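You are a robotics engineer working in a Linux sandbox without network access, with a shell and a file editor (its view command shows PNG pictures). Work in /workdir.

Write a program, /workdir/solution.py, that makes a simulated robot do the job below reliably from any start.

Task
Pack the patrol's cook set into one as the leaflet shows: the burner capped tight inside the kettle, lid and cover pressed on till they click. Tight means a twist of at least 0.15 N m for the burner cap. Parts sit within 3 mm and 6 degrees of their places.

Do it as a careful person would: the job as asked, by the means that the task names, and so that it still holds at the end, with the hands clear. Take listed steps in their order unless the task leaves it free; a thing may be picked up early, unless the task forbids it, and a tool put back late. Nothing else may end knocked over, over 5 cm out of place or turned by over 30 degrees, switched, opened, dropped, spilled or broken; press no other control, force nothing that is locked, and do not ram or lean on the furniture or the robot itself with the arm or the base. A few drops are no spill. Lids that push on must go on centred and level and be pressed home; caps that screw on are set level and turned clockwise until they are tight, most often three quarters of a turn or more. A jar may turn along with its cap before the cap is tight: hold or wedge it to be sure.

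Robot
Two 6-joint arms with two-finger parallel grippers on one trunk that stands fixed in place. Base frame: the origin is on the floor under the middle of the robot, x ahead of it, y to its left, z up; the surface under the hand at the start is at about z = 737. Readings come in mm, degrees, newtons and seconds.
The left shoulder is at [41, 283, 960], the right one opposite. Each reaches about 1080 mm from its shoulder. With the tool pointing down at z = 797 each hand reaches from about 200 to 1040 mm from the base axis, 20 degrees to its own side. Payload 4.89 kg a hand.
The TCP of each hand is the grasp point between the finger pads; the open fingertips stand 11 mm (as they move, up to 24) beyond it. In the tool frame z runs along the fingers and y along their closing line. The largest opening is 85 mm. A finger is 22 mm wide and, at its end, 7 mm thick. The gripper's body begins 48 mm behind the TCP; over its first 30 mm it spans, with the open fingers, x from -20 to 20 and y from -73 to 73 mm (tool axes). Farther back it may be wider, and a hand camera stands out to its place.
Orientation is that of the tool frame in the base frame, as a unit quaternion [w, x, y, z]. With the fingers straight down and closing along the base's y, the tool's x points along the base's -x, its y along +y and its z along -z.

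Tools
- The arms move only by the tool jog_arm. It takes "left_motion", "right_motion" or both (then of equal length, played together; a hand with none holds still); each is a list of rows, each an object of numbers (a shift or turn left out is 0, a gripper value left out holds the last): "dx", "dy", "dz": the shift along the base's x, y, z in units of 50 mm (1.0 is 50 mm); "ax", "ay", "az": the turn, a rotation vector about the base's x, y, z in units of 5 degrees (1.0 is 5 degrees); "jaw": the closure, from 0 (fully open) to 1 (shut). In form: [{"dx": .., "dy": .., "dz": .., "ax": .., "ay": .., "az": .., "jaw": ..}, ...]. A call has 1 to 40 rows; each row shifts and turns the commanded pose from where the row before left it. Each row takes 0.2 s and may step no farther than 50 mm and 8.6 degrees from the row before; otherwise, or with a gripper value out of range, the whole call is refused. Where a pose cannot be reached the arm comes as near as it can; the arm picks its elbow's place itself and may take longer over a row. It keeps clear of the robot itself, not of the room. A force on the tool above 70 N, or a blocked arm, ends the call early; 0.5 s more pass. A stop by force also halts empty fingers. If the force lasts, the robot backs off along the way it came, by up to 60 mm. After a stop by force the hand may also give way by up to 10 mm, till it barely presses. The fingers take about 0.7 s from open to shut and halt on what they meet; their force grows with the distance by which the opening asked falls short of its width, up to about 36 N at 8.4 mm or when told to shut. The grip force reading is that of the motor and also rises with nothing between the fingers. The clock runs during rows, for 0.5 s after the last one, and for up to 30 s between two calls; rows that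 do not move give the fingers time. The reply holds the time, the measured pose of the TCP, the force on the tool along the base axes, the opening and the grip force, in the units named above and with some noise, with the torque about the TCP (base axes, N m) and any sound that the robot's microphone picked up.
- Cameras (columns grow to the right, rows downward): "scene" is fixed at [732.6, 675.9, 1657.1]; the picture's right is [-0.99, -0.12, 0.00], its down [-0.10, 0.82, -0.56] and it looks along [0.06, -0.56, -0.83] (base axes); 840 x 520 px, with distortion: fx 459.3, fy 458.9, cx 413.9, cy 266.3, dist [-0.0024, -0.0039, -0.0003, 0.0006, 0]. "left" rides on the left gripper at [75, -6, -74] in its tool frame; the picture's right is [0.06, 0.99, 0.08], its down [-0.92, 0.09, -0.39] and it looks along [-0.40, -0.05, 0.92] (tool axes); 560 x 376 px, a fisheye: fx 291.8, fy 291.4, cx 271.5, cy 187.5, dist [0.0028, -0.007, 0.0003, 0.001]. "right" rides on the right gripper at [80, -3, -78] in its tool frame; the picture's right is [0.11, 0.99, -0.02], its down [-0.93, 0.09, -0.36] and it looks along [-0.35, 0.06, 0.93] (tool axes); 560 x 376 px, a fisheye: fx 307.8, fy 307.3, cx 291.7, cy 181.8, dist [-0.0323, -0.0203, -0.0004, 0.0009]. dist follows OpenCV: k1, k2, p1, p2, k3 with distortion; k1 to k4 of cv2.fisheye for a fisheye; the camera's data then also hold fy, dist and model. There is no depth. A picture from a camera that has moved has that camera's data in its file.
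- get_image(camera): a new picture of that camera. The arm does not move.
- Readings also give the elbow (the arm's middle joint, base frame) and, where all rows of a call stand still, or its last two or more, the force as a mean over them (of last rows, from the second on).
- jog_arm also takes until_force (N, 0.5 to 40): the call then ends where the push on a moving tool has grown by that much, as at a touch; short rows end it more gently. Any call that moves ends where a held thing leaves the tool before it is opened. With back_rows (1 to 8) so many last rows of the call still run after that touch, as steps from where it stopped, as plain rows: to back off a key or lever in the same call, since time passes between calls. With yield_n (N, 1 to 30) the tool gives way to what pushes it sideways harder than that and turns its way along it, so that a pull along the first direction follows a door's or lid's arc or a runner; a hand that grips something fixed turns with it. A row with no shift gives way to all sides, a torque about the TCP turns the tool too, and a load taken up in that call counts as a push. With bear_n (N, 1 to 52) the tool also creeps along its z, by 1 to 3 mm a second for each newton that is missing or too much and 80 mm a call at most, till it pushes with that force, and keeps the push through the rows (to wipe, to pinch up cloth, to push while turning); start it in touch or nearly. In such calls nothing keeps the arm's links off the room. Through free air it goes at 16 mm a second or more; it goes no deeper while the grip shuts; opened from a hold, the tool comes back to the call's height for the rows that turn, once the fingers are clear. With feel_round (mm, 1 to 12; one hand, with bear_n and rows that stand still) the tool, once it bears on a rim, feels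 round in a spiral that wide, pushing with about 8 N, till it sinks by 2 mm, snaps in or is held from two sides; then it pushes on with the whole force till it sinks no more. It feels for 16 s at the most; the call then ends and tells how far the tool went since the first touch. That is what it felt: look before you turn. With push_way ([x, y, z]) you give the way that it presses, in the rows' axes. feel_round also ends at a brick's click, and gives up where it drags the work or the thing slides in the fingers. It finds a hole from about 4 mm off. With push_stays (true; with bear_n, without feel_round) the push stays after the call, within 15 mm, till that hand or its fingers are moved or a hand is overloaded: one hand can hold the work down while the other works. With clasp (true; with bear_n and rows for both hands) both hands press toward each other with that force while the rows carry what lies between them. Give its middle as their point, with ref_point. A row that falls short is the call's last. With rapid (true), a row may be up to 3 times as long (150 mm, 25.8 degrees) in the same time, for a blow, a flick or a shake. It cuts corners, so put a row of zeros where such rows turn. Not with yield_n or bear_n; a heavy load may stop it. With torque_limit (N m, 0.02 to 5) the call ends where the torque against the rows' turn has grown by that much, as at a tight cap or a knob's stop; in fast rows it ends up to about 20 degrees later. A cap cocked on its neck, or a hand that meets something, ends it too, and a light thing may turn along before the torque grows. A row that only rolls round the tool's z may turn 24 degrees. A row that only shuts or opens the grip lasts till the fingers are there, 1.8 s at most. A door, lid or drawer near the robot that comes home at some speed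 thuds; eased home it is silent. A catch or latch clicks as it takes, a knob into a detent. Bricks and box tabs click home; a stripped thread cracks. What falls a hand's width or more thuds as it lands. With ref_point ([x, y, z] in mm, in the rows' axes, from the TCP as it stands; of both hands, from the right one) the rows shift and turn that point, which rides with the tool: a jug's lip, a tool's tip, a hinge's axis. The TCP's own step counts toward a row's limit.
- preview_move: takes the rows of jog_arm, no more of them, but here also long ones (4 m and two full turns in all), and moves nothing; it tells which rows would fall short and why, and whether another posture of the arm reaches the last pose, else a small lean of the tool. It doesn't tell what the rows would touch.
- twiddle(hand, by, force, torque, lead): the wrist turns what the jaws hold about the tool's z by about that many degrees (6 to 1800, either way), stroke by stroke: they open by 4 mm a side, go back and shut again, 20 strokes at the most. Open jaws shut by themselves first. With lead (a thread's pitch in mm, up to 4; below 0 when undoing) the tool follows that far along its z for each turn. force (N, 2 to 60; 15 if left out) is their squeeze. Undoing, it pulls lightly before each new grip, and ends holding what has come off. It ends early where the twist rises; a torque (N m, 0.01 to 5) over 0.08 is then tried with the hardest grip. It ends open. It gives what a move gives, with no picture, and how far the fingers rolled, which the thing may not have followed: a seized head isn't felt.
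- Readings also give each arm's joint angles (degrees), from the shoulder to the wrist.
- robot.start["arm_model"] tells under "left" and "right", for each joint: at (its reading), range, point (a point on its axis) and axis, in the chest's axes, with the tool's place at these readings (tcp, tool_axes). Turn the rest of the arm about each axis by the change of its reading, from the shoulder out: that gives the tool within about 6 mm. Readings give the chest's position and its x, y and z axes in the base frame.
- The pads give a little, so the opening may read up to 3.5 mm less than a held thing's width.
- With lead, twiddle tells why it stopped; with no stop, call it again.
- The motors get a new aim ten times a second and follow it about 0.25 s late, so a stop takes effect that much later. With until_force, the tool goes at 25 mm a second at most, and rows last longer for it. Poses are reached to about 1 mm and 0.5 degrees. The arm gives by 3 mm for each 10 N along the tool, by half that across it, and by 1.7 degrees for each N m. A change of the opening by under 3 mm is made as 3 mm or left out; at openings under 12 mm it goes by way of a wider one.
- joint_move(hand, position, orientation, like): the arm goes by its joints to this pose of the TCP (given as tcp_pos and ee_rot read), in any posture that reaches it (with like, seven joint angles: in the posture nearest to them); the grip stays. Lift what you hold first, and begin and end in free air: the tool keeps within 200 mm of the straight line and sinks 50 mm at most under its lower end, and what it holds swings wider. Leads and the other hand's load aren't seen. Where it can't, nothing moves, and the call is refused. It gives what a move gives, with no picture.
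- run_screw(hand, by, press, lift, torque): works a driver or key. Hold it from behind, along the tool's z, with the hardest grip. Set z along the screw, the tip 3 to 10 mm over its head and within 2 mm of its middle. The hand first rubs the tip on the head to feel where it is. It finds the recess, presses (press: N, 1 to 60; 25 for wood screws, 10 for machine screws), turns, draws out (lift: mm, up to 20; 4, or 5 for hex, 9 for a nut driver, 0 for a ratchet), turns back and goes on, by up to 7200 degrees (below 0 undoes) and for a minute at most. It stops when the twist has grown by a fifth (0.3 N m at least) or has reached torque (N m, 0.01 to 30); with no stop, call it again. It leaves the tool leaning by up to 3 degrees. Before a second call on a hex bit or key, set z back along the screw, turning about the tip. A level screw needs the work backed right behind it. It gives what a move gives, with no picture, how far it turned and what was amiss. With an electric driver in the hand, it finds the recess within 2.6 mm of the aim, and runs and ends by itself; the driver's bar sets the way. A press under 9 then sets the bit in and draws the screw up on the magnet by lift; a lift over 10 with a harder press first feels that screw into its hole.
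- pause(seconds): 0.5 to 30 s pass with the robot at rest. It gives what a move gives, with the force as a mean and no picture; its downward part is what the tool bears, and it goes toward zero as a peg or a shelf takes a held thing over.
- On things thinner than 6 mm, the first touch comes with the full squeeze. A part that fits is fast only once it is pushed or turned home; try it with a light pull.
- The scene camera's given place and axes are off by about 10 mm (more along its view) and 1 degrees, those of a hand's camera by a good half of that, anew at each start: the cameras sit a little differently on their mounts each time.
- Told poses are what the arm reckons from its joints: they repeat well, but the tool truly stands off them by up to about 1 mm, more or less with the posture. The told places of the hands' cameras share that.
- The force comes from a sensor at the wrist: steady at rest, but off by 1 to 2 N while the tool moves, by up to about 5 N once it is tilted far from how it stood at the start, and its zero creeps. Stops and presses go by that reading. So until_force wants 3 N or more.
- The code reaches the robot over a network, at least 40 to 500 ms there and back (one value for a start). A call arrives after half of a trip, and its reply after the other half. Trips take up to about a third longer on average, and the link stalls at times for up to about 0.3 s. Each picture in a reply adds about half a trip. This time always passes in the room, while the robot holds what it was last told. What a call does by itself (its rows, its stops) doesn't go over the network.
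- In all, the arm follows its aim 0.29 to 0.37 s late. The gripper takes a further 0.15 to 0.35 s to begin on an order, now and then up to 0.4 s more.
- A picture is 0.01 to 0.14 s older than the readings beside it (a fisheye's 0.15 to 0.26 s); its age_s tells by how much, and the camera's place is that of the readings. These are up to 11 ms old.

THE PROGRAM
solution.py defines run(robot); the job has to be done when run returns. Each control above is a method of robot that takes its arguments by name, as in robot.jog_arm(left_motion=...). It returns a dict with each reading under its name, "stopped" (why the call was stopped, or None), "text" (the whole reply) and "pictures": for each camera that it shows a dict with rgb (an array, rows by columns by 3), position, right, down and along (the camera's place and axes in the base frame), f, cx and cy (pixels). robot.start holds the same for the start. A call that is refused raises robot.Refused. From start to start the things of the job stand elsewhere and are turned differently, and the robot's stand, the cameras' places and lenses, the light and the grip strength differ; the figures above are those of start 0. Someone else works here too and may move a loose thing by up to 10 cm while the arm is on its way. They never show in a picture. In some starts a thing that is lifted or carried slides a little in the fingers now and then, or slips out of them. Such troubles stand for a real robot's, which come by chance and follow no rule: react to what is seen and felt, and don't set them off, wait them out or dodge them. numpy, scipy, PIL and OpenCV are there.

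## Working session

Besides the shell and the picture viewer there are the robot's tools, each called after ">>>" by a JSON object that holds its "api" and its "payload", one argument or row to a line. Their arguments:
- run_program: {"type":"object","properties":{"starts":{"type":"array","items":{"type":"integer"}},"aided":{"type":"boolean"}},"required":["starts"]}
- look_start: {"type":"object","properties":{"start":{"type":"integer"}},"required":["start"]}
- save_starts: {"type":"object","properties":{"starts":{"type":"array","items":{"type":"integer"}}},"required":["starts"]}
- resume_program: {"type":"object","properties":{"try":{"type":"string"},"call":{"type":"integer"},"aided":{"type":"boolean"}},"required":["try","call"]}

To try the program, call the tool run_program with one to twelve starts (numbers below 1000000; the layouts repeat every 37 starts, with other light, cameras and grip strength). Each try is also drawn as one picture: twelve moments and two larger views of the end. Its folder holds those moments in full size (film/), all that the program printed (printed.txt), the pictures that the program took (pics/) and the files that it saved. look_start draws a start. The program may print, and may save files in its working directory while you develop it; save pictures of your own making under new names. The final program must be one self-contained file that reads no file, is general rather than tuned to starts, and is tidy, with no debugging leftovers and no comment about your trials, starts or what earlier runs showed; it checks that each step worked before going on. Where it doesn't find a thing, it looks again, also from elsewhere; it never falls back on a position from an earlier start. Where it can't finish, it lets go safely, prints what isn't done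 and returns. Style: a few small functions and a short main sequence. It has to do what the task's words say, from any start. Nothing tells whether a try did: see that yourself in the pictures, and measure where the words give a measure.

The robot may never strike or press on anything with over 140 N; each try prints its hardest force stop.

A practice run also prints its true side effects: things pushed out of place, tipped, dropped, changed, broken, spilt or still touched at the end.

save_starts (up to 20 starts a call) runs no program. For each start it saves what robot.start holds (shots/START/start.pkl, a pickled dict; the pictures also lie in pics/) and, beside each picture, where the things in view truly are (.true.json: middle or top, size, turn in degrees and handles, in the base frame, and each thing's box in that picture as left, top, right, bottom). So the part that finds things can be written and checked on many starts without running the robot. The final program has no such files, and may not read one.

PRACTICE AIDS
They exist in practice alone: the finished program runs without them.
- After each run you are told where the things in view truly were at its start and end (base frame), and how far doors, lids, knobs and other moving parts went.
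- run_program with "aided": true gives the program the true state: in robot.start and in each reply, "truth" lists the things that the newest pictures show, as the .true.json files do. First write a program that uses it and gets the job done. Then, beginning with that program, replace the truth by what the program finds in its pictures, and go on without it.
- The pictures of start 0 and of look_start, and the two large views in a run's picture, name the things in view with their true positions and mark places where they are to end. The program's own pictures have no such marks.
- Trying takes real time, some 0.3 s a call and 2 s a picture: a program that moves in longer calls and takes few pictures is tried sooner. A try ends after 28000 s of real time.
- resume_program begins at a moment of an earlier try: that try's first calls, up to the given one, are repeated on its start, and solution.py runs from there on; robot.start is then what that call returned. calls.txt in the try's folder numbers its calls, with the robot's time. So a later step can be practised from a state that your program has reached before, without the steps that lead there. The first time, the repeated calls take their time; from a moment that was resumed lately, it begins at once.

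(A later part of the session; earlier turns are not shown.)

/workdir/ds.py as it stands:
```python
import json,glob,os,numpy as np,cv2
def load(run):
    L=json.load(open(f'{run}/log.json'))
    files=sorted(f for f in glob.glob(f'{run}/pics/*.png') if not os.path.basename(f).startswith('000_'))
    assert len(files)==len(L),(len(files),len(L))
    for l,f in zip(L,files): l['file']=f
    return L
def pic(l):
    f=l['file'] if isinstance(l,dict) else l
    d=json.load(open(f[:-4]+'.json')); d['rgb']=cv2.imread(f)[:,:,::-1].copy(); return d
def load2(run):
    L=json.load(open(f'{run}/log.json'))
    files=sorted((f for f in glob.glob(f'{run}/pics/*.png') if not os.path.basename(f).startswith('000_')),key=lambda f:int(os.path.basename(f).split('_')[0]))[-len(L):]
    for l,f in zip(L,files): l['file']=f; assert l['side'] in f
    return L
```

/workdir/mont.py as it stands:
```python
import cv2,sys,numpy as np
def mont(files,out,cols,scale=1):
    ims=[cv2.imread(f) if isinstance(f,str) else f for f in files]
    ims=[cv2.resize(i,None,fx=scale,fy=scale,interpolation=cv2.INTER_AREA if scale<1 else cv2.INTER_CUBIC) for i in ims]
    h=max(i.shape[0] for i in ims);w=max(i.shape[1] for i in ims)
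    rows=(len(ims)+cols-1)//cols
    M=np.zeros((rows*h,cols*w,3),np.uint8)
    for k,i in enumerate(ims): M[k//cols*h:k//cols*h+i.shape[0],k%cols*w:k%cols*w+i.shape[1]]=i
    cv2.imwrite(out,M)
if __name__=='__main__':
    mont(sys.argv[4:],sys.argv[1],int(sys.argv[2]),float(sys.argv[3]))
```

```bash
cd /workdir && wc -l cand.py && awk 'length>120{print FILENAME": "FNR": "length}' cand.py; python -m pyflakes cand.py 2>&1 | head; sed -n 1,420p cand.py
```

```text
1160 cand.py
python3.13: No module named pyflakes
"""Packs the cook set: nests the pots, caps the burner in the kettle, presses lid and cover on.

Every part is round, so the hand cameras find it by its circular edges.
Units are mm, degrees and newtons. A pose is [x, y, z, yaw, pitch, roll] of the TCP;
with all angles zero the fingers point straight down and the camera is on the robot's side.
"""
from collections import namedtuple
from copy import copy
from dataclasses import dataclass, replace

import cv2
import numpy as np
from scipy.ndimage import maximum_filter1d
from scipy.signal import fftconvolve
from scipy.spatial import ConvexHull
from scipy.spatial.transform import Rotation

DOWN = Rotation.from_quat([0, 1, 0, 0])
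UP = np.array([0, 0, 1, 0, 0, 0.])
REACH = 804         # longest usable stretch from shoulder to wrist
GRIP_RANGE = 1050   # farthest from the shoulder that a leaning hand picks a part up
SEEN = .25          # match score from which a part counts as found
ALLOWANCES = np.linspace(1.1, 2.9, 10)   # how far off centre a part may stay, from the first try to the last
AXES = np.arange(0, 180, 12)             # directions tried for a part that lies on its side
BILLIES = 'large billy', 'medium billy', 'small billy'
GREEN, BRASS, GREY, ANY = (-1.25, 1, 0), (0, 1, -1.25), (0, -1, 1.3), (0, 0, 0)
# The small parts have one smooth face and one patterned face, which tell which way up they are.
SMOOTH_TOP = {'burner': False, 'flame ring': False, 'cap': True, 'simmer ring': True}


class Trouble(Exception):
    """A step did not turn out as it should, and may be tried again."""


class Hopeless(Exception):
    """The job cannot be finished."""


@dataclass(eq=False)
class Part:
    name: str
    host: str        # the part that it is centred on
    radius: float
    height: float
    seat: float      # height of its foot over the table when it is set in its place
    wall: float      # radius of the wall to pinch; 0 for a grip across the middle
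    width: float     # its thickness between the fingers
    depth: float     # how far the fingertips reach below its top to pack it ...
    deep: float      # ... and to move it about on the table
    tint: tuple      # weights of red, green and blue whose sum its colour makes positive
    rings: list      # edges as (radius, height, 1 if brighter outside, -1 if darker, else 0)
    drop: float = 0  # height from which it slides home where the fingers have no room to follow
    foot: np.ndarray = None   # where the middle of its underside was last seen

    def resize(self, factor):
        for size in ('radius', 'height', 'seat', 'wall', 'width', 'depth', 'deep'):
            setattr(self, size, getattr(self, size) * factor)
        self.rings = [(r * factor, h * factor, sign) for r, h, sign in self.rings]

    @property
    def rims(self):
        """The edges that neither its wall nor its contents can hide."""
        return [ring for ring in self.rings if ring[1] > 8]


def cook_set():
    """The parts at their nominal size, in the leaflet's order."""
    return [
        Part('stand', '', 82.8, 48, 0, 80.8, 3, 16, 16, GREEN,
             [(82.6, 47.2, 0), (80.8, 48.1, 1), (79, 5.6, -1)]),
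        Part('large billy', 'stand', 77, 51.9, 3.85, 75, 3, 12.5, 16, GREY,
             [(77, 52, -1), (75.2, 51.1, 1), (73.1, 5.3, -1)], drop=7),
        Part('medium billy', 'stand', 71.3, 55.9, 7.7, 69, 3, 12.5, 16, GREY,
             [(71.2, 56, -1), (69.5, 55, 1), (67.3, 5.3, -1)], drop=7),
        Part('small billy', 'stand', 65.5, 59.6, 11.55, 63.1, 3, 12.5, 16, GREY,
             [(65.4, 59.6, -1), (63.7, 58.6, 1), (61.5, 5.3, -1)], drop=7),
        Part('kettle', 'stand', 59.7, 59.6, 15.4, 44.9, 3, 8, 9, GREY,
             [(44.6, 60.6, 1), (47, 60.8, -1), (25.9, 5.2, -1)]),
        Part('burner', 'kettle', 24, 25, 19.25, 0, 41, 7, 7.5, BRASS,
             [(18.1, 25.9, 1), (19.8, 26.4, -1), (24.1, 18.8, 0)]),
        Part('flame ring', 'burner', 16.4, 17.4, 34.7, 0, 31.2, 6.5, 13, GREY,
             [(10.3, 18.5, 1), (15.7, 18.4, -1)]),
        Part('cap', 'burner', 24, 19.6, 39.9, 0, 47.7, 8, 15, GREY,
             [(22.5, 20.3, -1), (23.9, 19, 1)]),
        Part('simmer ring', 'cap', 28, 13.5, 45.5, 0, 56, 6.5, 10, BRASS,
             [(11.3, 14.6, 1), (27.2, 14.4, 0)], drop=7.5),
        Part('lid', 'kettle', 47.6, 22.1, 70.5, 0, 20.6, 11, 11, GREY,
             [(10.6, 21.7, 1), (47.8, 9.2, 0)]),
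        Part('cover', 'stand', 86.4, 74.6, 43.5, 0, 30.5, 19, 19, GREEN,
             [(14.9, 75, 0), (81.3, 53.5, 0)]),
    ]


# ---------------------------------------------------------------- geometry

def unit(angle):
    return np.array([np.cos(np.radians(angle)), np.sin(np.radians(angle))])


def apart(a, b):
    """Horizontal distance."""
    return np.linalg.norm(a[..., :2] - b[..., :2], axis=-1)


def grid_between(low, high, step):
    return np.moveaxis(np.mgrid[low[0]:high[0]:step, low[1]:high[1]:step], 0, -1)


def attitude(pose):
    return Rotation.from_euler('ZYX', pose[-3:], degrees=True) * DOWN


def angles(rotation, near_yaw):
    yaw, pitch, roll = (rotation * DOWN.inv()).as_euler('ZYX', degrees=True)
    return near_yaw + (yaw - near_yaw + 180) % 360 - 180, pitch, roll


def row_between(start, end):
    turn = (attitude(end) * attitude(start).inv()).as_rotvec(degrees=True)
    return dict(zip(('dx', 'dy', 'dz', 'ax', 'ay', 'az'), np.r_[(end - start)[:3] / 50, turn / 5].tolist()))


def outline(rings):
    """Points round each ring, from the middle of the part's foot."""
    circle = unit(np.arange(0, 360, 6)).T
    return np.array([np.c_[r * circle, np.full(len(circle), h)] for r, h, _ in rings])


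def fingertip(gap):
    """How far the fingertips stand beyond the TCP at this opening."""
    return np.interp(gap, [0, 26, 40, 51, 65, 75, 85], [23.5, 23.3, 21.9, 20, 17, 14.3, 10.8])


# ---------------------------------------------------------------- seeing

class View:
    """A picture of a hand's fisheye camera; `error` is the turn and shift of its mount."""

    def __init__(self, picture, error):
        self.picture, self.error = picture, error
        self.position = np.array(picture['position'])
        self.axes = np.array([picture[axis] for axis in ('right', 'down', 'along')])
        self.centre = np.array([picture['cx'], picture['cy']])
        self.image = cv2.GaussianBlur(np.float32(picture['rgb']), (0, 0), .6)

    def filtered(self, tint):
        """The same view, showing only how strong this colour is: grey edges vanish in it."""
        view = copy(self)
        view.image = np.dstack([self.image @ np.float32(np.sign(tint))] * 3)
        return view

    def project(self, points, error=None):
        error = self.error if error is None else error
        axes = Rotation.from_rotvec(error[:3], degrees=True).as_matrix() @ self.axes
        rays = (points - self.position) @ axes.T + error[3:]
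        across = np.hypot(rays[..., :1], rays[..., 1:2]) + 1e-9
        theta = np.arctan2(across, rays[..., 2:])
        theta *= np.polyval([*self.picture['dist'][::-1], 1], np.minimum(theta, 1.2) ** 2)
        return rays[..., :2] * theta / across * [self.picture['f'], self.picture['fy']] + self.centre

    def shows(self, pixels):
        inside = ((pixels > 2) & (pixels < np.array(self.image.shape[1::-1]) - 3)).all(-1)
        return inside & (apart(pixels, self.centre) < .95 * self.picture['f'])

    def sample(self, pixels):
        return cv2.remap(self.image, np.float32(pixels), None, cv2.INTER_CUBIC,
                         borderMode=cv2.BORDER_REPLICATE)

    def from_above(self, grid, z):
        """Colours, edges (complex, of length below 1) and coverage of a level plane."""
        pixels = self.project(np.dstack([grid, np.full(grid.shape[:2], z)]))
        covered = self.shows(pixels) & (apart(grid, self.position) < 330 + .5 * (self.position[2] - z))
        colours = cv2.GaussianBlur(self.sample(pixels), (0, 0), .7)
        slope = np.gradient(colours, axis=0) + 1j * np.gradient(colours, axis=1)
        return colours, slope * (covered / np.sqrt((abs(slope) ** 2).sum(2) + 25))[..., None], covered

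    def edges_near(self, pixels, normals, signs, blur):
        """For each pixel, the distance along its normal to an edge, and that edge's clearness."""
        steps = np.linspace(-2.5, 2.5, int(10 * blur) | 1) * blur
        lines = pixels[:, None] + normals[:, None] * steps[:, None]
        beside = normals[:, None, ::-1] * [1, -1]
        slope = np.gradient(np.mean([self.sample(lines + k * beside) for k in (-1, 0, 1)], 0), steps, axis=1)
        energy = (slope ** 2).sum(2) * (slope.sum(2) * signs[:, None] >= 0) * np.exp(-.5 * (steps / blur) ** 2)
        return energy ** 2 @ steps / ((energy ** 2).sum(1) + 1e-9), energy.max(1) / (energy.max(1) + 30)


def mean_edges(views, grid, z):
    """The edges that the views agree on in a level plane, as complex numbers of twice their angle."""
    _, edges, covered = zip(*(view.from_above(grid, z) for view in views))
    return sum((edge ** 2).sum(2) for edge in edges) / np.minimum(sum(covered) + 1, len(views))


def ring_kernel(radius, order):
    """Averages round a circle, turning each value back by `order` times its direction."""
    span = np.arange(-int(radius) - 3, int(radius) + 4)
    offsets = -(span[:, None] + 1j * span)
    weights = np.exp(-(abs(offsets) - radius) ** 2 / .7)
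    return weights / weights.sum() * np.exp(-1j * order * np.angle(offsets))


def match(views, part, grid, slack=1):
    """How well, from 0 to 1, the views show the part standing at each grid point."""
    def round_circle(field, radius, order=0):
        return fftconvolve(field, ring_kernel(radius / (grid[1, 0, 0] - grid[0, 0, 0]), order), 'same').real

    total = coverage = 0
    for view in views:
        score = 0
        for radius, height, sign in part.rings:
            colours, edges, covered = view.from_above(grid, part.foot[2] + height)
            edge = round_circle((edges ** 2).sum(2), radius, 2)
            if sign:
                edge = (edge + sign * round_circle(edges.sum(2) / 3 ** .5, radius, 1)) / 2
            score = score + edge / len(part.rings)
        tint = round_circle(covered * (colours @ part.tint) / (abs(colours).mean(2) + 20), .82 * radius)
        total = total + cv2.dilate(score + 3 * np.minimum(tint, 0), np.ones((slack, slack)))
        coverage = coverage + round_circle(covered, radius)
    return total / np.maximum(coverage + .2, 1)


def match_lying(views, part, grid):
    """Like match, for each of the AXES: a part on its side shows two pairs of straight edges."""
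    span, pairs = np.arange(-40, 41, grid[1, 0, 0] - grid[0, 0, 0]), []
    sizes = part.height / 2, part.radius
    for (across, along), height, yaws in ((sizes, 1.6, AXES), (sizes[::-1], 1.1, AXES + 90)):
        turns = np.exp(-1j * np.radians(yaws))[:, None, None]
        offsets = (span[:, None] + 1j * span) * turns
        weights = np.exp(-(abs(offsets.real) - across) ** 2 / 3) * (abs(offsets.imag) < .8 * along)
        lines = (mean_edges(views, grid, part.foot[2] + height * part.radius) * turns ** 2).real
        pairs.append(fftconvolve(lines, weights / weights.sum((1, 2), keepdims=True), 'same', axes=(1, 2)))
    return np.sqrt(np.maximum(pairs, 0).prod(0))


def fit(views, rings, pixels_of, guess, spread, blurs):
    """Adjusts the parameters of pixels_of(view, parameters) till the rings lie on edges."""
    signs, spread = np.array(rings)[:, 2:], np.array(spread)
    change = np.zeros(len(guess))
    for blur in blurs:
        normal_matrix, pull = np.eye(len(guess)) * blur ** 2, -change * blur ** 2
        for view in views:
            now = guess + spread * change
            pixels = pixels_of(view, now)
            shown = view.shows(pixels)
            if not shown.any():
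                continue
            normals = (np.roll(pixels, -1, 1) - np.roll(pixels, 1, 1))[shown][:, ::-1] * [-1, 1]
            normals /= np.linalg.norm(normals, axis=1, keepdims=True)
            misses, clearness = view.edges_near(pixels[shown], normals, (signs * shown)[shown], blur)
            slopes = np.array([((pixels_of(view, now + nudge) - pixels)[shown] * normals).sum(1) * 1e3
                               for nudge in np.diag(spread) * 1e-3])
            weighted = slopes * clearness / (1 + (2 * misses / blur) ** 2)
            normal_matrix += weighted @ slopes.T
            pull += weighted @ misses
        change += np.linalg.solve(normal_matrix, pull)
    return guess + spread * change


def locate(views, part, span):
    """Where the views show the part, within span of its last place, and how well."""
    border = span + part.radius + 5
    grid = grid_between(part.foot - border, part.foot + border, 1.)
    score = np.where(apart(grid, part.foot) < span, match(views, part, grid), -1)
    guess = np.r_[grid.reshape(-1, 2)[score.argmax()], part.foot[2]]
    foot = fit(views, part.rings, lambda view, foot: view.project(outline(part.rings) + foot),
               guess, [5, 5, 1], (2, 1.5, 1.5, 1, 1, 1))
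    return foot[:2], score.max()


# ---------------------------------------------------------------- moving

class Arm:
    """One of the robot's arms, moved by absolute poses."""

    def __init__(self, robot, side):
        self.robot, self.side, self.reply = robot, side, robot.start
        self.sign = 1 if side == 'left' else -1
        self.base = np.add(robot.start['arm_model'][side]['point'][0], robot.start['chest position'])
        self.aim = self.pose   # the commanded pose, from which the next rows start
        self.heard = ''
        camera, to_tool = robot.start['pictures'][side], attitude(self.aim).inv()
        self.camera_place = to_tool.apply(camera['position'] - self.aim[:3])
        self.sight_behind = np.degrees(camera['cy'] / camera['fy'] + np.arcsin(to_tool.apply(camera['along'])[0]))
        self.camera_error = np.zeros(6)

    def read(self, name):
        return self.reply[f'{self.side}_{name}']

    @property
    def pose(self):
        position = np.array(self.read('tcp_pos'))
        rotation = Rotation.from_quat(np.roll(self.read('ee_rot'), -1))
        return np.r_[position, angles(rotation, self.heading(position))]

    def heading(self, point):
        """Direction of the arm's plane with the hand over this point: the middle of its yaws."""
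        x, y = point[:2] - self.base[:2]
        return np.degrees(np.arctan2(y, x) + self.sign * np.arcsin(133 / np.hypot(x, y)))

    def twist_along(self, start, end):
        """The yaw from the heading, within the wrist's range, that best points from start to end."""
        x, y = end[:2] - start[:2]
        return np.clip((np.degrees(np.arctan2(y, x)) - self.heading(end) + 180) % 360 - 180, -160, 160)

    def stretch(self, pose):
        """Distance from the shoulder to the first wrist joint in this pose."""
        along = attitude(pose).apply([0, 0, 1])
        wrist = pose[:3] - 242 * along
        normal = np.r_[unit(self.heading(wrist) + 90), 0]
        link = np.cross(along, normal)
        span = wrist - 100 * link / np.linalg.norm(link) - self.base
        return np.linalg.norm(span - normal * (span @ normal))

    def within_reach(self, pose):
        pose = np.array(pose, float)
        while self.stretch(pose) > REACH + 3:
            pose[:2] -= 2 * unit(self.heading(pose))
        return pose

    def play(self, poses, step=40, gap=None, rest=2, **limits):
        """Goes through the poses, setting the opening on the way; returns why it stopped, if it did."""
        way = [self.aim]
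        for start, end in zip([self.aim, *poses], poses):
            count = int(max(np.linalg.norm((end - start)[:3]) / step, abs(end - start)[3:].sum() / min(step, 8))) + 1
            way += [self.within_reach(pose) for pose in np.linspace(start, end, count + 1)[1:]]
        rows = [row_between(a, b) for a, b in zip(way, way[1:])] + [{'dx': 0} for _ in range(rest)]
        if gap is not None:
            rows[0]['jaw'] = float(max(1 - gap / 85, 0))
        for first in range(0, len(rows), 40):
            self.reply = self.robot.jog_arm(**{f'{self.side}_motion': rows[first:first + 40]}, **limits)
            self.heard += str(self.reply.get('heard') or '')
            if self.reply['stopped'] or 'out of reach' in self.reply['text']:
                self.aim = self.pose
                return self.reply['stopped'] or 'out of reach'
        miss = self.pose - way[-1]
        pushing = miss[2] > 1 and self.read('ft_force')[2] > 2
        self.aim = way[-1] + (.5 * miss if poses and not pushing else 0)

    def move(self, *poses, **options):
        if stopped := self.play(poses, **options):
            raise Trouble(stopped)

    def travel(self, pose, height, **options):
        """Goes to the pose, crossing over at this height at least."""
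        here = self.aim
        self.move(here + UP * max(height - here[2], 0), pose + UP * max(height - pose[2], 0), pose, **options)

    def settle(self, pose):
        """Goes to a pose nearby as exactly as the arm can."""
        for _ in range(5):
            if np.linalg.norm((self.pose - pose) * [1, 1, .5, .5, .3, .3]) > .45:
                self.move(pose)

    def feel(self, pose, slowly=10):
        """Goes down toward the pose, the last part slowly, till it touches; returns the height left."""
        heights = np.arange(0, np.clip(self.aim[2] - pose[2], 1, slowly), 1.2)[::-1]
        self.play([pose + height * UP for height in heights], step=2.5, rest=0, until_force=3.5)
        return self.pose[2] - pose[2]

    def push(self, force):
        """Changes the downward push to this force, making up for the way the arm gives."""
        give = np.r_[.083 * unit(self.heading(self.aim)), .58, 0, 0, 0]
        for share in (.7, 1):
            self.play([self.aim - share * give * (force - self.read('ft_force')[2])], step=4)

    def open_to(self, gap):
        self.play([], gap=gap, rest=4)

    def look(self):
        return View(self.robot.get_image(camera=self.side)['pictures'][self.side], self.camera_error)


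class Grasp(namedtuple('Grasp', 'arm part depth twist side lean')):
    """A way to hold a part: yaw from the arm's heading, side of the wall, outward lean."""

    def pose(self, foot, slide=np.zeros(5)):
        """The hand's pose with the part upright at foot, after a slide (shift, tilt) in the fingers."""
        part, yaw = self.part, self.arm.heading(foot) + self.twist
        depth = self.depth - 5 * np.sin(np.radians(self.lean))
        pinched = foot + np.r_[self.side * part.wall * unit(yaw + 90), part.height - depth]
        pad = slide[:3] + [-6 * np.sign(self.lean), 0, fingertip(part.width)]
        rotation = attitude([yaw, self.lean, 0]) * Rotation.from_rotvec([*-slide[3:], 0], degrees=True)
        return np.r_[pinched - rotation.apply(pad), angles(rotation, yaw)]

    def foot(self):
        """Where the held part's foot is now."""
        pose, hand = self.pose(self.part.foot), self.arm.aim
        return hand[:3] + (attitude(hand) * attitude(pose).inv()).apply(self.part.foot - pose[:3])

    def reaches(self, foot):
        return self.arm.stretch(self.pose(foot)) < REACH

    def holds(self):
        return max(1.2, self.part.width - 4) < self.arm.read('finger_gap') < self.part.width + 4

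    def seen_slide(self):
        """How the part lies in the fingers, by the hand's camera."""
        view, hand, part = self.arm.look(), self.arm.pose, self.part

        def pixels_of(_, slide):
            held = self.pose(part.foot, slide)
            turn = (attitude(held) * attitude(hand).inv()).as_matrix()
            return view.project((outline(part.rings) + part.foot - held[:3]) @ turn + hand[:3])

        tilt = part.radius / 20
        return fit([view], part.rings, pixels_of, np.zeros(5), [.3, .5, 3, tilt, tilt],
                   (8, 6, 4, 3, 2, 2, 1.5, 1.5, 1, 1))


# ---------------------------------------------------------------- the table and what stands on it

class Bench:
    """Knows where the parts are, and finds them again."""
    GRID = grid_between((330, -830), (1200, 830), 2.5)

    def __init__(self, robot):
        self.arms = [Arm(robot, 'left'), Arm(robot, 'right')]
        self.working = self.arms[0]
        self.parts = {part.name: part for part in cook_set()}
        self.stack = [self.parts['stand']]
        self.z = 740.     # the table's rough height, till it is seen and felt
```

```bash
cd /workdir && cat audit.py; echo ------; cat t_rims.py; ls
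```

```text
"""Measures a finished try from its saved pictures alone."""
import sys,glob,os,json,pickle,numpy as np,cv2,main as m
from dataclasses import replace
from ds import pic
from mont import mont
def audit(d):
    F=sorted((f for f in glob.glob(d+'/pics/*.png') if not os.path.basename(f).startswith('000_')),key=lambda f:int(os.path.basename(f).split('_')[0]))
    class Rb: start=pickle.load(open('shots/0/start.pkl','rb'))
    b=m.Bench(Rb); V=lambda f: m.View(pic(f),b.arms['right' in os.path.basename(f)].camera_error)
    views=[V(f) for f in F[:12]]; P=b.parts; parts=list(P.values())
    dis=[P[n] for n in('stand','cover','lid','simmer ring','flame ring')]
    miss=b.find(views,dis,slack=4); b.calibrate(views,[p for p in dis if p not in miss],10,(8,8,6,6,4,4,3,2,2)); b.find(views,parts)
    b.calibrate(views+[V(f) for f in F[12:22]],parts,10,(10,8,6,4,3,2,2,1.5,1.5,1,1))
    pos=[np.array(json.load(open(f[:-4]+'.json'))['position']) for f in F]; end=pos[-1]
    near=[f for f,p in zip(F,pos) if m.apart(p,end)<15][::-1]
    def loc(v,n,at,span=8):
        p=P[n]; p.foot=np.r_[at[:2],b.z+p.seat-(1.8 if n=='cover' else 3 if n=='cap' else 0)]
        if n=='stand': return m.locate(v.filtered(p.tint),replace(p,rings=[(*max(p.rings)[:2],-1)],tint=m.ANY),span)
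        return m.locate(v,replace(p,rings=p.rims),span)
    out=[];ims=[]; it=iter(near)
    for top,ref,names in (('cover',None,[]),('lid','stand',['large billy','small billy','lid']),('simmer ring','kettle',['simmer ring']),('cap','kettle',['cap']),('flame ring','kettle',['flame ring'])):
        for f in it:
            v=V(f); at,s=loc(v,top,v.position)
            if s>.3 and (top!='cap' or loc(v,'simmer ring',at)[1]<.25): break
        else: out.append(f'NO {top}'); break
        c=v.project(np.r_[at,b.z+60][None])[0]; ims.append(cv2.resize(cv2.getRectSubPix(cv2.imread(f),(330,330),tuple(map(float,c))),(190,190),interpolation=cv2.INTER_AREA))
        if ref:
            o=loc(v,ref,at)[0]; Q={n:loc(v,n,o,4.5)[0]-o for n in names}
            out+=[f'{n.split()[0]} {np.hypot(*q):.1f}' for n,q in Q.items()]
            if top=='lid':
                A=np.array([[0,0],*Q.values()]); out.append('|'); lid=Q['lid']
            elif top!='flame ring': out.append(f'(abs {np.hypot(*(Q[top]+lid)):.1f})')
    ims+=[np.zeros((190,190,3),np.uint8)]*(5-len(ims)); im=np.hstack(ims[::-1]); cv2.putText(im,d.split('start')[1],(3,15),0,.55,(0,0,255),2)
    print(d[5:],f"scale {P['stand'].radius/82.8:.3f} cover-stand z should be {55*P['stand'].radius/82.8:.1f} |",*out,flush=True); return im
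if __name__=='__main__':
    mont([audit(d) for d in sorted(sum((glob.glob(f'runs/{a}*') for a in sys.argv[1:]),[]))],'v/m.png',2)
------
import sys,pickle,numpy as np,cv2,main as m
from copy import copy
from dataclasses import replace
def locate(views,part,span):
    border=span+part.radius+5
    grid=m.grid_between(part.foot-border,part.foot+border,1.)
    score=np.where(m.apart(grid,part.foot)<span,m.match(views,part,grid),-1)
    guess=np.r_[grid.reshape(-1,2)[score.argmax()],part.foot[2]]
    foot=m.fit(views,part.rings,lambda v,foot:v.project(m.outline(part.rings)+foot),guess,[5,5,1],(2,1.5,1.5,1,1,1))
    return foot[:2],score.max()
ims=[]
for f in sys.argv[1:]:
  for d in pickle.load(open(f,'rb')):
    P={p.name:p for p in m.cook_set()}
    for p in P.values(): p.resize(d['scale'])
    N=['large billy','medium billy','small billy','lid']; T=d['T']
    print(f,d['side'],'true',*[f"{n[:2]}{(np.array(T[n]['centre'][:2])-T['stand']['centre'][:2]).astype(int).tolist()}" for n in N],T['stand']['centre'][:2])
    for rows in (150,185,376):
        V=[m.View(p,d['err']) for p in d['pics']]
        for v in V: v.image=v.image[:rows]
        s=P['stand']; s.foot=d['at'].copy()
        o,sc=locate([v.filtered(s.tint) for v in V],replace(s,rings=[(*max(s.rings)[:2],-1)],tint=m.ANY),12); o2,sc2=locate(V,replace(s,rings=s.rims),8)
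        out=[f'{o.round(1)} {sc:.2f} alt {(o2-o).round(1)} {sc2:.2f}']; at=o
        for n in N:
            p=P[n]; p.foot=np.r_[at,d['z']+p.seat]; at,sc=locate(V,replace(p,rings=p.rims),5); out.append(f'{n[:2]}{(at-o).round(1)} {sc:.2f}')
        print('  ',rows,*out)
    ims.append(np.hstack([p['rgb'][:,60:520,::-1] for p in d['pics']]))
cv2.imwrite('v/a.png',np.vstack(ims[-3:]))
__pycache__
audit.py
cal0.pkl
cal1.pkl
cand.py
dev.py
ds.py
ed.py
exp
geo.pkl
hist.py
main.py
mont.py
pics
runs
sh.sh
shots
solution.py
start0
summ.py
t_area.py
t_burn.py
t_cap.py
t_col.py
t_crop.py
t_det.py
t_fall.py
t_far.py
t_find.py
t_geo.py
t_geo2.py
t_geo3.py
t_glance.py
t_hand.py
t_hist.py
t_ink.py
t_leaf.py
t_leaf2.py
t_lie.py
t_loc.py
t_mc.py
t_mid.py
t_moved.py
t_noise.py
t_plan.py
t_reach.py
t_rims.py
t_room.py
t_scr.py
t_slide.py
t_slide2.py
t_slip.py
t_stack.py
t_stand.py
t_top.py
t_turn.py
t_wall.py
t_when.py
tab.py
tab2.py
tr.sh
truth.py
v
vis0.py
vis1.py
which.py
```

```bash
cd /workdir && sed -n 420,800p cand.py
```

```text
        self.z = 740.     # the table's rough height, till it is seen and felt
        self.areas = []
        for part in self.parts.values():
            part.foot = np.array([0, 0, self.z])

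    def standing(self, but=()):
        """Rows of x, y, radius and top of the parts."""
        return np.array([[*part.foot[:2], part.radius, part.foot[2] + part.height]
                         for part in self.parts.values() if part not in but])

    def room(self, points, but=()):
        """Distance from each point to each part."""
        others = self.standing(but)
        return apart(points[..., None, :], others) - others[:, 2]

    def nested(self, part):
        """Whether the part has been set into the stand."""
        return part.foot[2] > self.z + 1

    def note(self, part, place):
        """Takes down a part's new place; what is packed in it has moved along."""
        shift = np.r_[place - part.foot[:2], 0]
        for each in self.stack[self.stack.index(part):] if part in self.stack else [part]:
            each.foot = each.foot + shift

    def visible(self, part):
        """A copy of the part with those of its edges that show."""
        return replace(part, rings=part.rims if part in self.stack[:-1] else part.rings)

    def nearest_arm(self, part):
        return min(self.arms, key=lambda arm: apart(arm.base, part.foot))

    def park(self, but=None):
        for arm in self.arms:
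            aside = np.array([480, 640 * arm.sign, self.z + 300, 0, 0, 0])
            if arm is not but and apart(arm.pose, aside) > 20:
                arm.travel(aside, self.z + 150, step=45)

    def go(self, arm, pose, gap=85):
        """Takes the empty hand to a pose, over the parts and with the other hand out of its way."""
        self.park(but=arm)
        self.working = arm
        arm.travel(pose, max(self.z + 105, self.standing()[:, 3].max() + 35), gap=gap)

    def overviews(self, yaw):
        """Views from high up that cover the table."""
        for arm in self.arms:
            for x, y, lean in ((560, 150, 0), (700, 120, 0), (860, 180, -15),
                               (860, 480, -15), (660, 500, 0), (500, 450, 0)):
                self.go(arm, np.array([x + 10 * arm.sign, y * arm.sign, self.z + 345, yaw * arm.sign, lean, 0]))
                yield arm.look()

    def find(self, views, parts, slack=1):
        """Places the parts where the views show them best; returns those that they don't show."""
        scores = {part: match(views, part, self.GRID, slack) for part in parts}
        while scores:
            best = max(scores, key=lambda part: scores[part].max())
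            if scores[best].max() < SEEN:
                break
            self.note(best, self.GRID.reshape(-1, 2)[scores.pop(best).argmax()])
            for part, score in scores.items():
                score[apart(self.GRID, best.foot) < best.radius + part.radius - 10] = 0
        return list(scores)

    def calibrate(self, views, parts, z_spread, blurs):
        """Fits the cameras' mounts, the table's height, the set's size and the parts' places."""
        rings = [ring for part in parts for ring in part.rims]
        owners = [index for index, part in enumerate(parts) for _ in part.rims]
        points, (left, right) = outline(rings), (arm.camera_error for arm in self.arms)

        def feet(values):
            return np.c_[values[14:].reshape(-1, 2), np.full(len(parts), values[12])]

        def pixels_of(view, values):
            return view.project(points * values[13] + feet(values)[owners, None],
                                values[:6] if view.error is left else values[6:12])

        guess = np.r_[left, right, self.z, 1, np.ravel([part.foot[:2] for part in parts])]
        spread = [1, 1, 1, 6, 6, 6] * 2 + [z_spread, .03] + [10, 10] * len(parts)
        values = fit(views, rings, pixels_of, guess, spread, blurs)
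        left[:], right[:], self.z = values[:6], values[6:12], values[12]
        for part, foot in zip(parts, feet(values)):
            part.foot = foot
        for part in self.parts.values():
            part.foot[2] = self.z
            part.resize(values[13])

    def outline_areas(self, views):
        """Marks what is surely table: the parts' spread, and from there up to the near edge and the ends."""
        def votes(angle, span=200):
            before = (rims @ unit(angle)).min() + 10 - self.GRID @ unit(angle)
            return np.histogram(before, span // 5, (0, span), weights=(lines * np.exp(-2j * np.radians(angle))).real)[0]

        def to_edge(points, angle, span=200):
            edge = (rims @ unit(angle)).min() - max(5 * votes(angle, span).argmax() - 35, 0)
            return np.vstack([points, points - np.outer(points @ unit(angle) - edge, unit(angle))])

        lines = mean_edges(views, self.GRID, self.z)
        rims = np.vstack([outline([(r, 0, 0)])[0, :, :2] + [x, y] for x, y, r, _ in self.standing()])
        ahead = max(np.arange(-40, 40, .25), key=lambda angle: votes(angle).max())
        middle = to_edge(rims, ahead)
        lines *= self.GRID @ unit(ahead) > (middle @ unit(ahead)).min()
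        ends = [to_edge(middle[middle @ unit(angle) < (rims @ unit(angle)).min() + 200], angle, 300)
                for angle in (ahead - 90, ahead + 90)]
        self.areas = [ConvexHull(points).equations for points in (middle, *ends)]

    def inside(self, points):
        """How far each point lies inside what is surely table."""
        return -np.min([(points @ area[:, :2].T + area[:, 2]).max(-1) for area in self.areas], 0)

    def spots(self, radius):
        """Places where a thing of this radius stands wholly on the table."""
        points = self.GRID[::3, ::3].reshape(-1, 2)
        return points[self.inside(points) > radius - 2]

    def touch_table(self, arm):
        spots = self.spots(30)
        cost = np.maximum(60 - self.room(spots).min(1), 0) * 20 + abs(apart(spots, arm.base) - 700)
        for _ in range(3):
            spot = spots[cost.argmin()]
            pose = np.r_[spot, self.z + fingertip(0), arm.heading(spot), 0, 0]
            self.go(arm, pose + 90 * UP, gap=0)
            if arm.feel(pose + 18 * UP, slowly=1) < 3 and arm.feel(pose - 22 * UP, slowly=40) > 3:
                return arm.pose[2] - fingertip(0)
            cost[apart(spots, spot) < 120] = np.inf
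        raise Hopeless('the table top could not be felt')

    def views_around(self, arm):
        """Close views of a part from all sides, which show how the camera sits on the hand."""
        part = min(self.parts.values(), key=lambda part: abs(apart(part.foot, arm.base) - 600) - 2 * part.radius)
        for yaw in arm.heading(part.foot) + np.linspace(-150, 150, 5):
            self.go(arm, np.r_[part.foot[:2] + 25 * unit(yaw), self.z + 125, yaw, 0, 0])
            yield arm.look()

    def survey(self):
        """Finds all parts. The billies differ by size alone, so the others give the scale first."""
        parts, views = list(self.parts.values()), []
        distinct = [self.parts[name] for name in ('stand', 'cover', 'lid', 'simmer ring', 'flame ring')]
        for yaw in (0, 40, -40):
            views += self.overviews(yaw)
            missing = self.find(views, distinct, slack=4)
            if len(missing) < 3:
                self.calibrate(views, [p for p in distinct if p not in missing], 10, (8, 8, 6, 6, 4, 4, 3, 2, 2))
                missing = self.find(views, parts)
            if not missing:
                break
        else:
            raise Hopeless('not found: ' + ', '.join(part.name for part in missing))
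        self.outline_areas(views)
        heights = []
        for arm in self.arms[::-1]:
            heights.append(self.touch_table(arm))
            views += self.views_around(arm)
        self.z = np.mean(heights) if np.ptp(heights) < 3 else min(heights)
        self.calibrate(views, parts, .01, (10, 8, 6, 4, 3, 2, 2, 1.5, 1.5, 1, 1))

    def look_round(self, but=None, first_yaw=0):
        """Finds the loose parts anew, and the stand by the innermost billy in it; returns the views."""
        loose = [part for part in self.parts.values() if part not in (*self.stack, but)]
        pot = self.visible(self.stack[:4][-1])
        for part in loose:
            part.foot[2] = self.z
        views = []
        for yaw in (first_yaw, 40):
            views += self.overviews(yaw)
            if not (missing := self.find(views, loose + [pot])):
                for part in self.stack:
                    self.note(part, pot.foot[:2])
                return views
        raise Hopeless('not found upright on the table: ' + ', '.join(part.name for part in missing))

    def close_view(self, arm, part):
        """A view from straight above the part, with the hand leaning so that all of it shows."""
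        top = part.foot[2] + part.height
        z = max(top + 2.6 * part.radius, self.standing()[:, 3].max() + 115)
        lean = max(np.degrees(np.arctan2(part.radius + 14, z - top)) - arm.sight_behind, 0)
        turns = [[yaw, lean, 0] for yaw in arm.heading(part.foot) + arm.sign * np.arange(0, 161, 20)]
        poses = [np.r_[[*part.foot[:2], z] - attitude(turn).apply(arm.camera_place), turn] for turn in turns]
        self.go(arm, min(poses, key=lambda pose: max(arm.stretch(pose), REACH)))
        return arm.look()

    def rim_views(self, arm):
        """Views from above each side of the stand, in which the rims of the nested pots stand apart."""
        middle = self.parts['stand'].foot
        for yaw in arm.heading(middle) + np.arange(-135, 136, 90):
            self.go(arm, np.r_[middle[:2], self.z + 130, yaw, 0, 0])
            yield arm.look()

    def measure(self, views, parts):
        """Takes down where close views show the parts; it is trouble if one has moved."""
        for part in parts:
            if part in self.stack and part.tint != GREY:
                silhouette = replace(part, rings=[(*max(part.rings)[:2], -1)], tint=ANY)
                place, score = locate([view.filtered(part.tint) for view in views], silhouette, 12)
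            else:
                place, score = locate(views, self.visible(part), 8)
            if score < (SEEN / 2 if self.nested(part) else SEEN):
                self.look_round()
                raise Trouble(f'the {part.name} was not where it had been')
            self.note(part, place)

    def confirm(self, arm, *parts):
        """Measures the parts from straight above the first."""
        self.measure([self.close_view(arm, parts[0])], parts)

    def check_way(self, arm, start, end):
        """Looks down on the loose parts beside a way, and closer at those that seem to have been moved."""
        way = np.linspace(start, end, 12)
        self.go(arm, np.array([640, way[:, 1].mean(), self.z + 345, 0, 0, 0]))
        view = arm.look()
        for part in self.parts.values():
            loose = part not in self.stack and not self.nested(part)
            if loose and apart(way, part.foot).min() < part.radius + 220 and locate([view], part, 8)[1] < SEEN:
                self.confirm(self.nearest_arm(part), part)


# ---------------------------------------------------------------- handling

def clearance(bench, grasp, foot):
    """Least distance of the open fingers, the gripper and its camera from the other parts."""
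    half, tip = grasp.part.width / 2 + 8, fingertip(grasp.part.width)
    sections = [(0, 11, half + 7), (20, 12, half + 13), (38, 14, half + 17), (48, 19, half + 32),
                (62, 20, 72), (95, 38, 30), (150, 42, 30), (200, 42, 30), (260, 60, 40)]
    hull = [[x * deep, y * wide, tip - up] for up, deep, wide in sections for x in (-1, 0, 1) for y in (-1, 1)]
    hull += [[x, y, -55] for x in (65, 100) for y in (-22, 22)]
    pose, others = grasp.pose(foot), bench.standing(but=[grasp.part])
    points = (attitude(pose).apply(hull) + pose[:3])[:, None]
    others = others[apart(others, foot) > 15]
    return np.maximum(apart(points, others) - others[:, 2], points[..., 2] - others[:, 3]).min(initial=99)


def choose_grasp(bench, arms, part, depth, twist):
    """The most upright grasp that one of the arms reaches, clear of the neighbours and near this twist."""
    lifted = np.r_[part.foot[:2], bench.z + 95]
    if bench.nested(part):
        depth = part.depth - (part.drop if part.wall else 0)
    for lean in (0, 10, 18, 26, 34, 42):
        grasps = [Grasp(arm, part, part.deep if lean else depth, turn, side, lean)
                  for arm in arms for turn in range(-160, 161, 10) for side in (-1, 1)
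                  if not lean or abs(turn) > 120]
        gaps = {grasp: clearance(bench, grasp, part.foot) for grasp in grasps if grasp.reaches(lifted)}
        if max(gaps.values(), default=0) > 2:
            return max((grasp for grasp in gaps if gaps[grasp] > 2),
                       key=lambda grasp: 6 * min(gaps[grasp], 14) - .5 * abs(grasp.twist - twist)
                       - .3 * max(grasp.arm.stretch(grasp.pose(lifted)), 600)
                       - 200 * (bench.nested(part) and grasp.arm is not bench.working))
    raise Trouble(f'no hand can get at the {part.name}')


def grip(bench, grasp):
    """Takes hold of the part, after a last look at whether it still stands there."""
    arm, part = grasp.arm, grasp.part
    pose = grasp.pose(part.foot)
    above = pose + (grasp.depth + 7) * UP
    bench.go(arm, above, gap=max(part.width + (4.5 if bench.nested(part) else 13), 13))
    arm.settle(above)
    if not bench.nested(part):
        place, score = locate([arm.look()], part, 12)
        if score < SEEN / 2 or apart(place, part.foot) > 3.5:
            raise Trouble('it has moved')
    if arm.feel(pose, slowly=1) > 2:
        raise Trouble('the fingers met something')
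    arm.settle(pose)
    arm.open_to(0)
    if not grasp.holds():
        raise Trouble('the fingers did not close on it')


def route(bench, grasp, start, end, margin):
    """Places for the held part's foot: low over the bare table, and round the others or else over them."""
    def heights(points):
        gaps = np.maximum(bench.room(points, but=[part]) - part.radius - margin, 0)
        tops = bench.standing(but=[part])[:, 3] - gaps * (1 - grasp.lean / 60)
        sag = .45 * part.wall
        return tops.max(-1, initial=bench.z) + margin + sag

    part, vias = grasp.part, bench.spots(grasp.part.radius)
    vias = np.vstack([start, vias[apart(vias, grasp.arm.base) < 850]])
    cost = sum(apart(vias, place) * (heights(np.linspace(vias, place, 12)).mean(0) - bench.z + 20)
               for place in (start, end))
    via = vias[cost.argmin()]
    way = np.vstack([np.linspace(a, b, int(apart(a, b) / 20) + 2) for a, b in ((start, via), (via, end))])
    return np.c_[way, maximum_filter1d(heights(way), 3)]


def carry(bench, grasp, foot, margin=15):
    """Carries the held part to where it is about to enter its place."""
    arm, start = grasp.arm, grasp.foot()
    way = route(bench, grasp, start[:2], foot[:2], margin)
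    twists = np.linspace(arm.aim[3] - arm.heading(start), grasp.twist, len(way))
    poses = [grasp._replace(twist=twist).pose(place) for twist, place in zip(twists, way)]
    if grasp.part.radius < 40:
        poses.append(grasp.pose(foot) + (margin + 4) * UP)
    arm.move(*poses, step=24)


def setting_pose(grasp, foot, misjudged):
    """The hand's pose that sets the part upright at foot, allowing for how it has slid in the fingers."""
    slide, lever = grasp.seen_slide() - misjudged, np.radians(grasp.part.radius)
    if np.linalg.norm(slide * [1, 1, 0, lever, lever]) < 1.6:
        slide *= [0, 0, 1, 0, 0]   # too small to tell from noise
    slide[2] = max(slide[2], 0)
    return grasp.pose(foot, slide)


def goes_in(grasp, pose):
    """Lowers the held part to its drop above the pose; if it lands on a rim instead, lifts it clear again."""
    arm, drop = grasp.arm, grasp.part.drop
    if not grasp.holds():
        raise Trouble('it slipped out')
    arm.settle(pose + UP * (arm.aim[2] - pose[2]))
    arm.feel(pose + (drop or -5) * UP)
    height = arm.pose[2] - pose[2] - drop
    if not -4 < height < 14:
        raise Trouble(f'it came to rest {height:.0f} mm off its height')
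    if height > 2:
        arm.move(arm.aim + 5 * UP)
    elif grasp.part.wall:
        swing = .19 * drop * grasp.side * unit(pose[3] + 90)   # a pot that is let go lands nearer the hand
        arm.settle(pose + np.r_[-swing, height + drop + .3, 0, 0, 0])
    return height <= 2


def set_down(grasp, foot, misjudged):
    """Lowers the held part at foot till it touches, however it hangs in the fingers."""
    grasp.arm.feel(setting_pose(grasp, foot, misjudged) - 12 * UP, slowly=17)


def insert(grasp, foot, misjudged):
    """Lowers the held part into its place at foot, feeling round in widening circles for the way in."""
    along_pads = (grasp.seen_slide() - misjudged) * [1, 0, 1, 0, np.radians(grasp.part.radius)]
    if not grasp.part.wall and np.linalg.norm(along_pads) > 2.5:
        raise Trouble('it has slid in the fingers')   # the camera cannot tell which way
    above = grasp.arm.aim
    for asides in ([(0, 0)], [(0, 0), *1.2 * unit(np.arange(0, 360, 60)).T], 2.4 * unit(np.arange(30, 360, 45)).T):
        pose = setting_pose(grasp, foot, misjudged)
        if any(goes_in(grasp, pose + np.r_[aside, 0, 0, 0, 0]) for aside in asides):
            return
        grasp.arm.move(above, step=10)
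    raise Trouble('it would not go in')


def let_go(arm, rise):
    """Opens a little and draws the fingers off, then narrows them so that they catch nothing."""
    arm.open_to(max(arm.read('finger_gap') + 4.5, 13))
    arm.play([arm.aim + rise * UP], step=4)
    if arm.read('finger_gap') > 45:
        arm.open_to(40)


def transfer(bench, grasp, foot):
    """Picks the part up and sets it down at foot; if that fails, leaves it ready for another try."""
    arm, part = grasp.arm, grasp.part
    lifted = np.r_[foot[:2], bench.z + 95]
    turned = [grasp._replace(twist=twist) for twist in range(-160, 161, 10)]
    placing = min(turned, key=lambda other: abs(other.twist - grasp.twist) + .5 * abs(other.twist)
                  - 1e4 * other.reaches(lifted) - 40 * min(clearance(bench, other, foot), 8))
    if not placing.reaches(lifted):
        raise Trouble('its place is out of reach')
    grip(bench, grasp)
    misjudged = grasp.seen_slide()
    try:
        carry(bench, placing, foot)
        lower = insert if foot[2] > bench.z else set_down
        lower(placing, foot, misjudged)
        part.foot = foot
    except Trouble:
        arm.open_to(0)
        if grasp.holds():
            carry(bench, grasp, part.foot, margin=35)
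            set_down(grasp, part.foot, misjudged)
        elif found_in_kettle(bench, part) or apart(arm.pose, placing.pose(foot)) < 15:
            part.foot = foot
        elif part.name in SMOOTH_TOP:
            set_upright(bench, part)
        raise
    let_go(arm, grasp.depth + 3)


def persist(bench, part, step):
    """Repeats step(twist), with the hand turned otherwise each time, till it reports success."""
```

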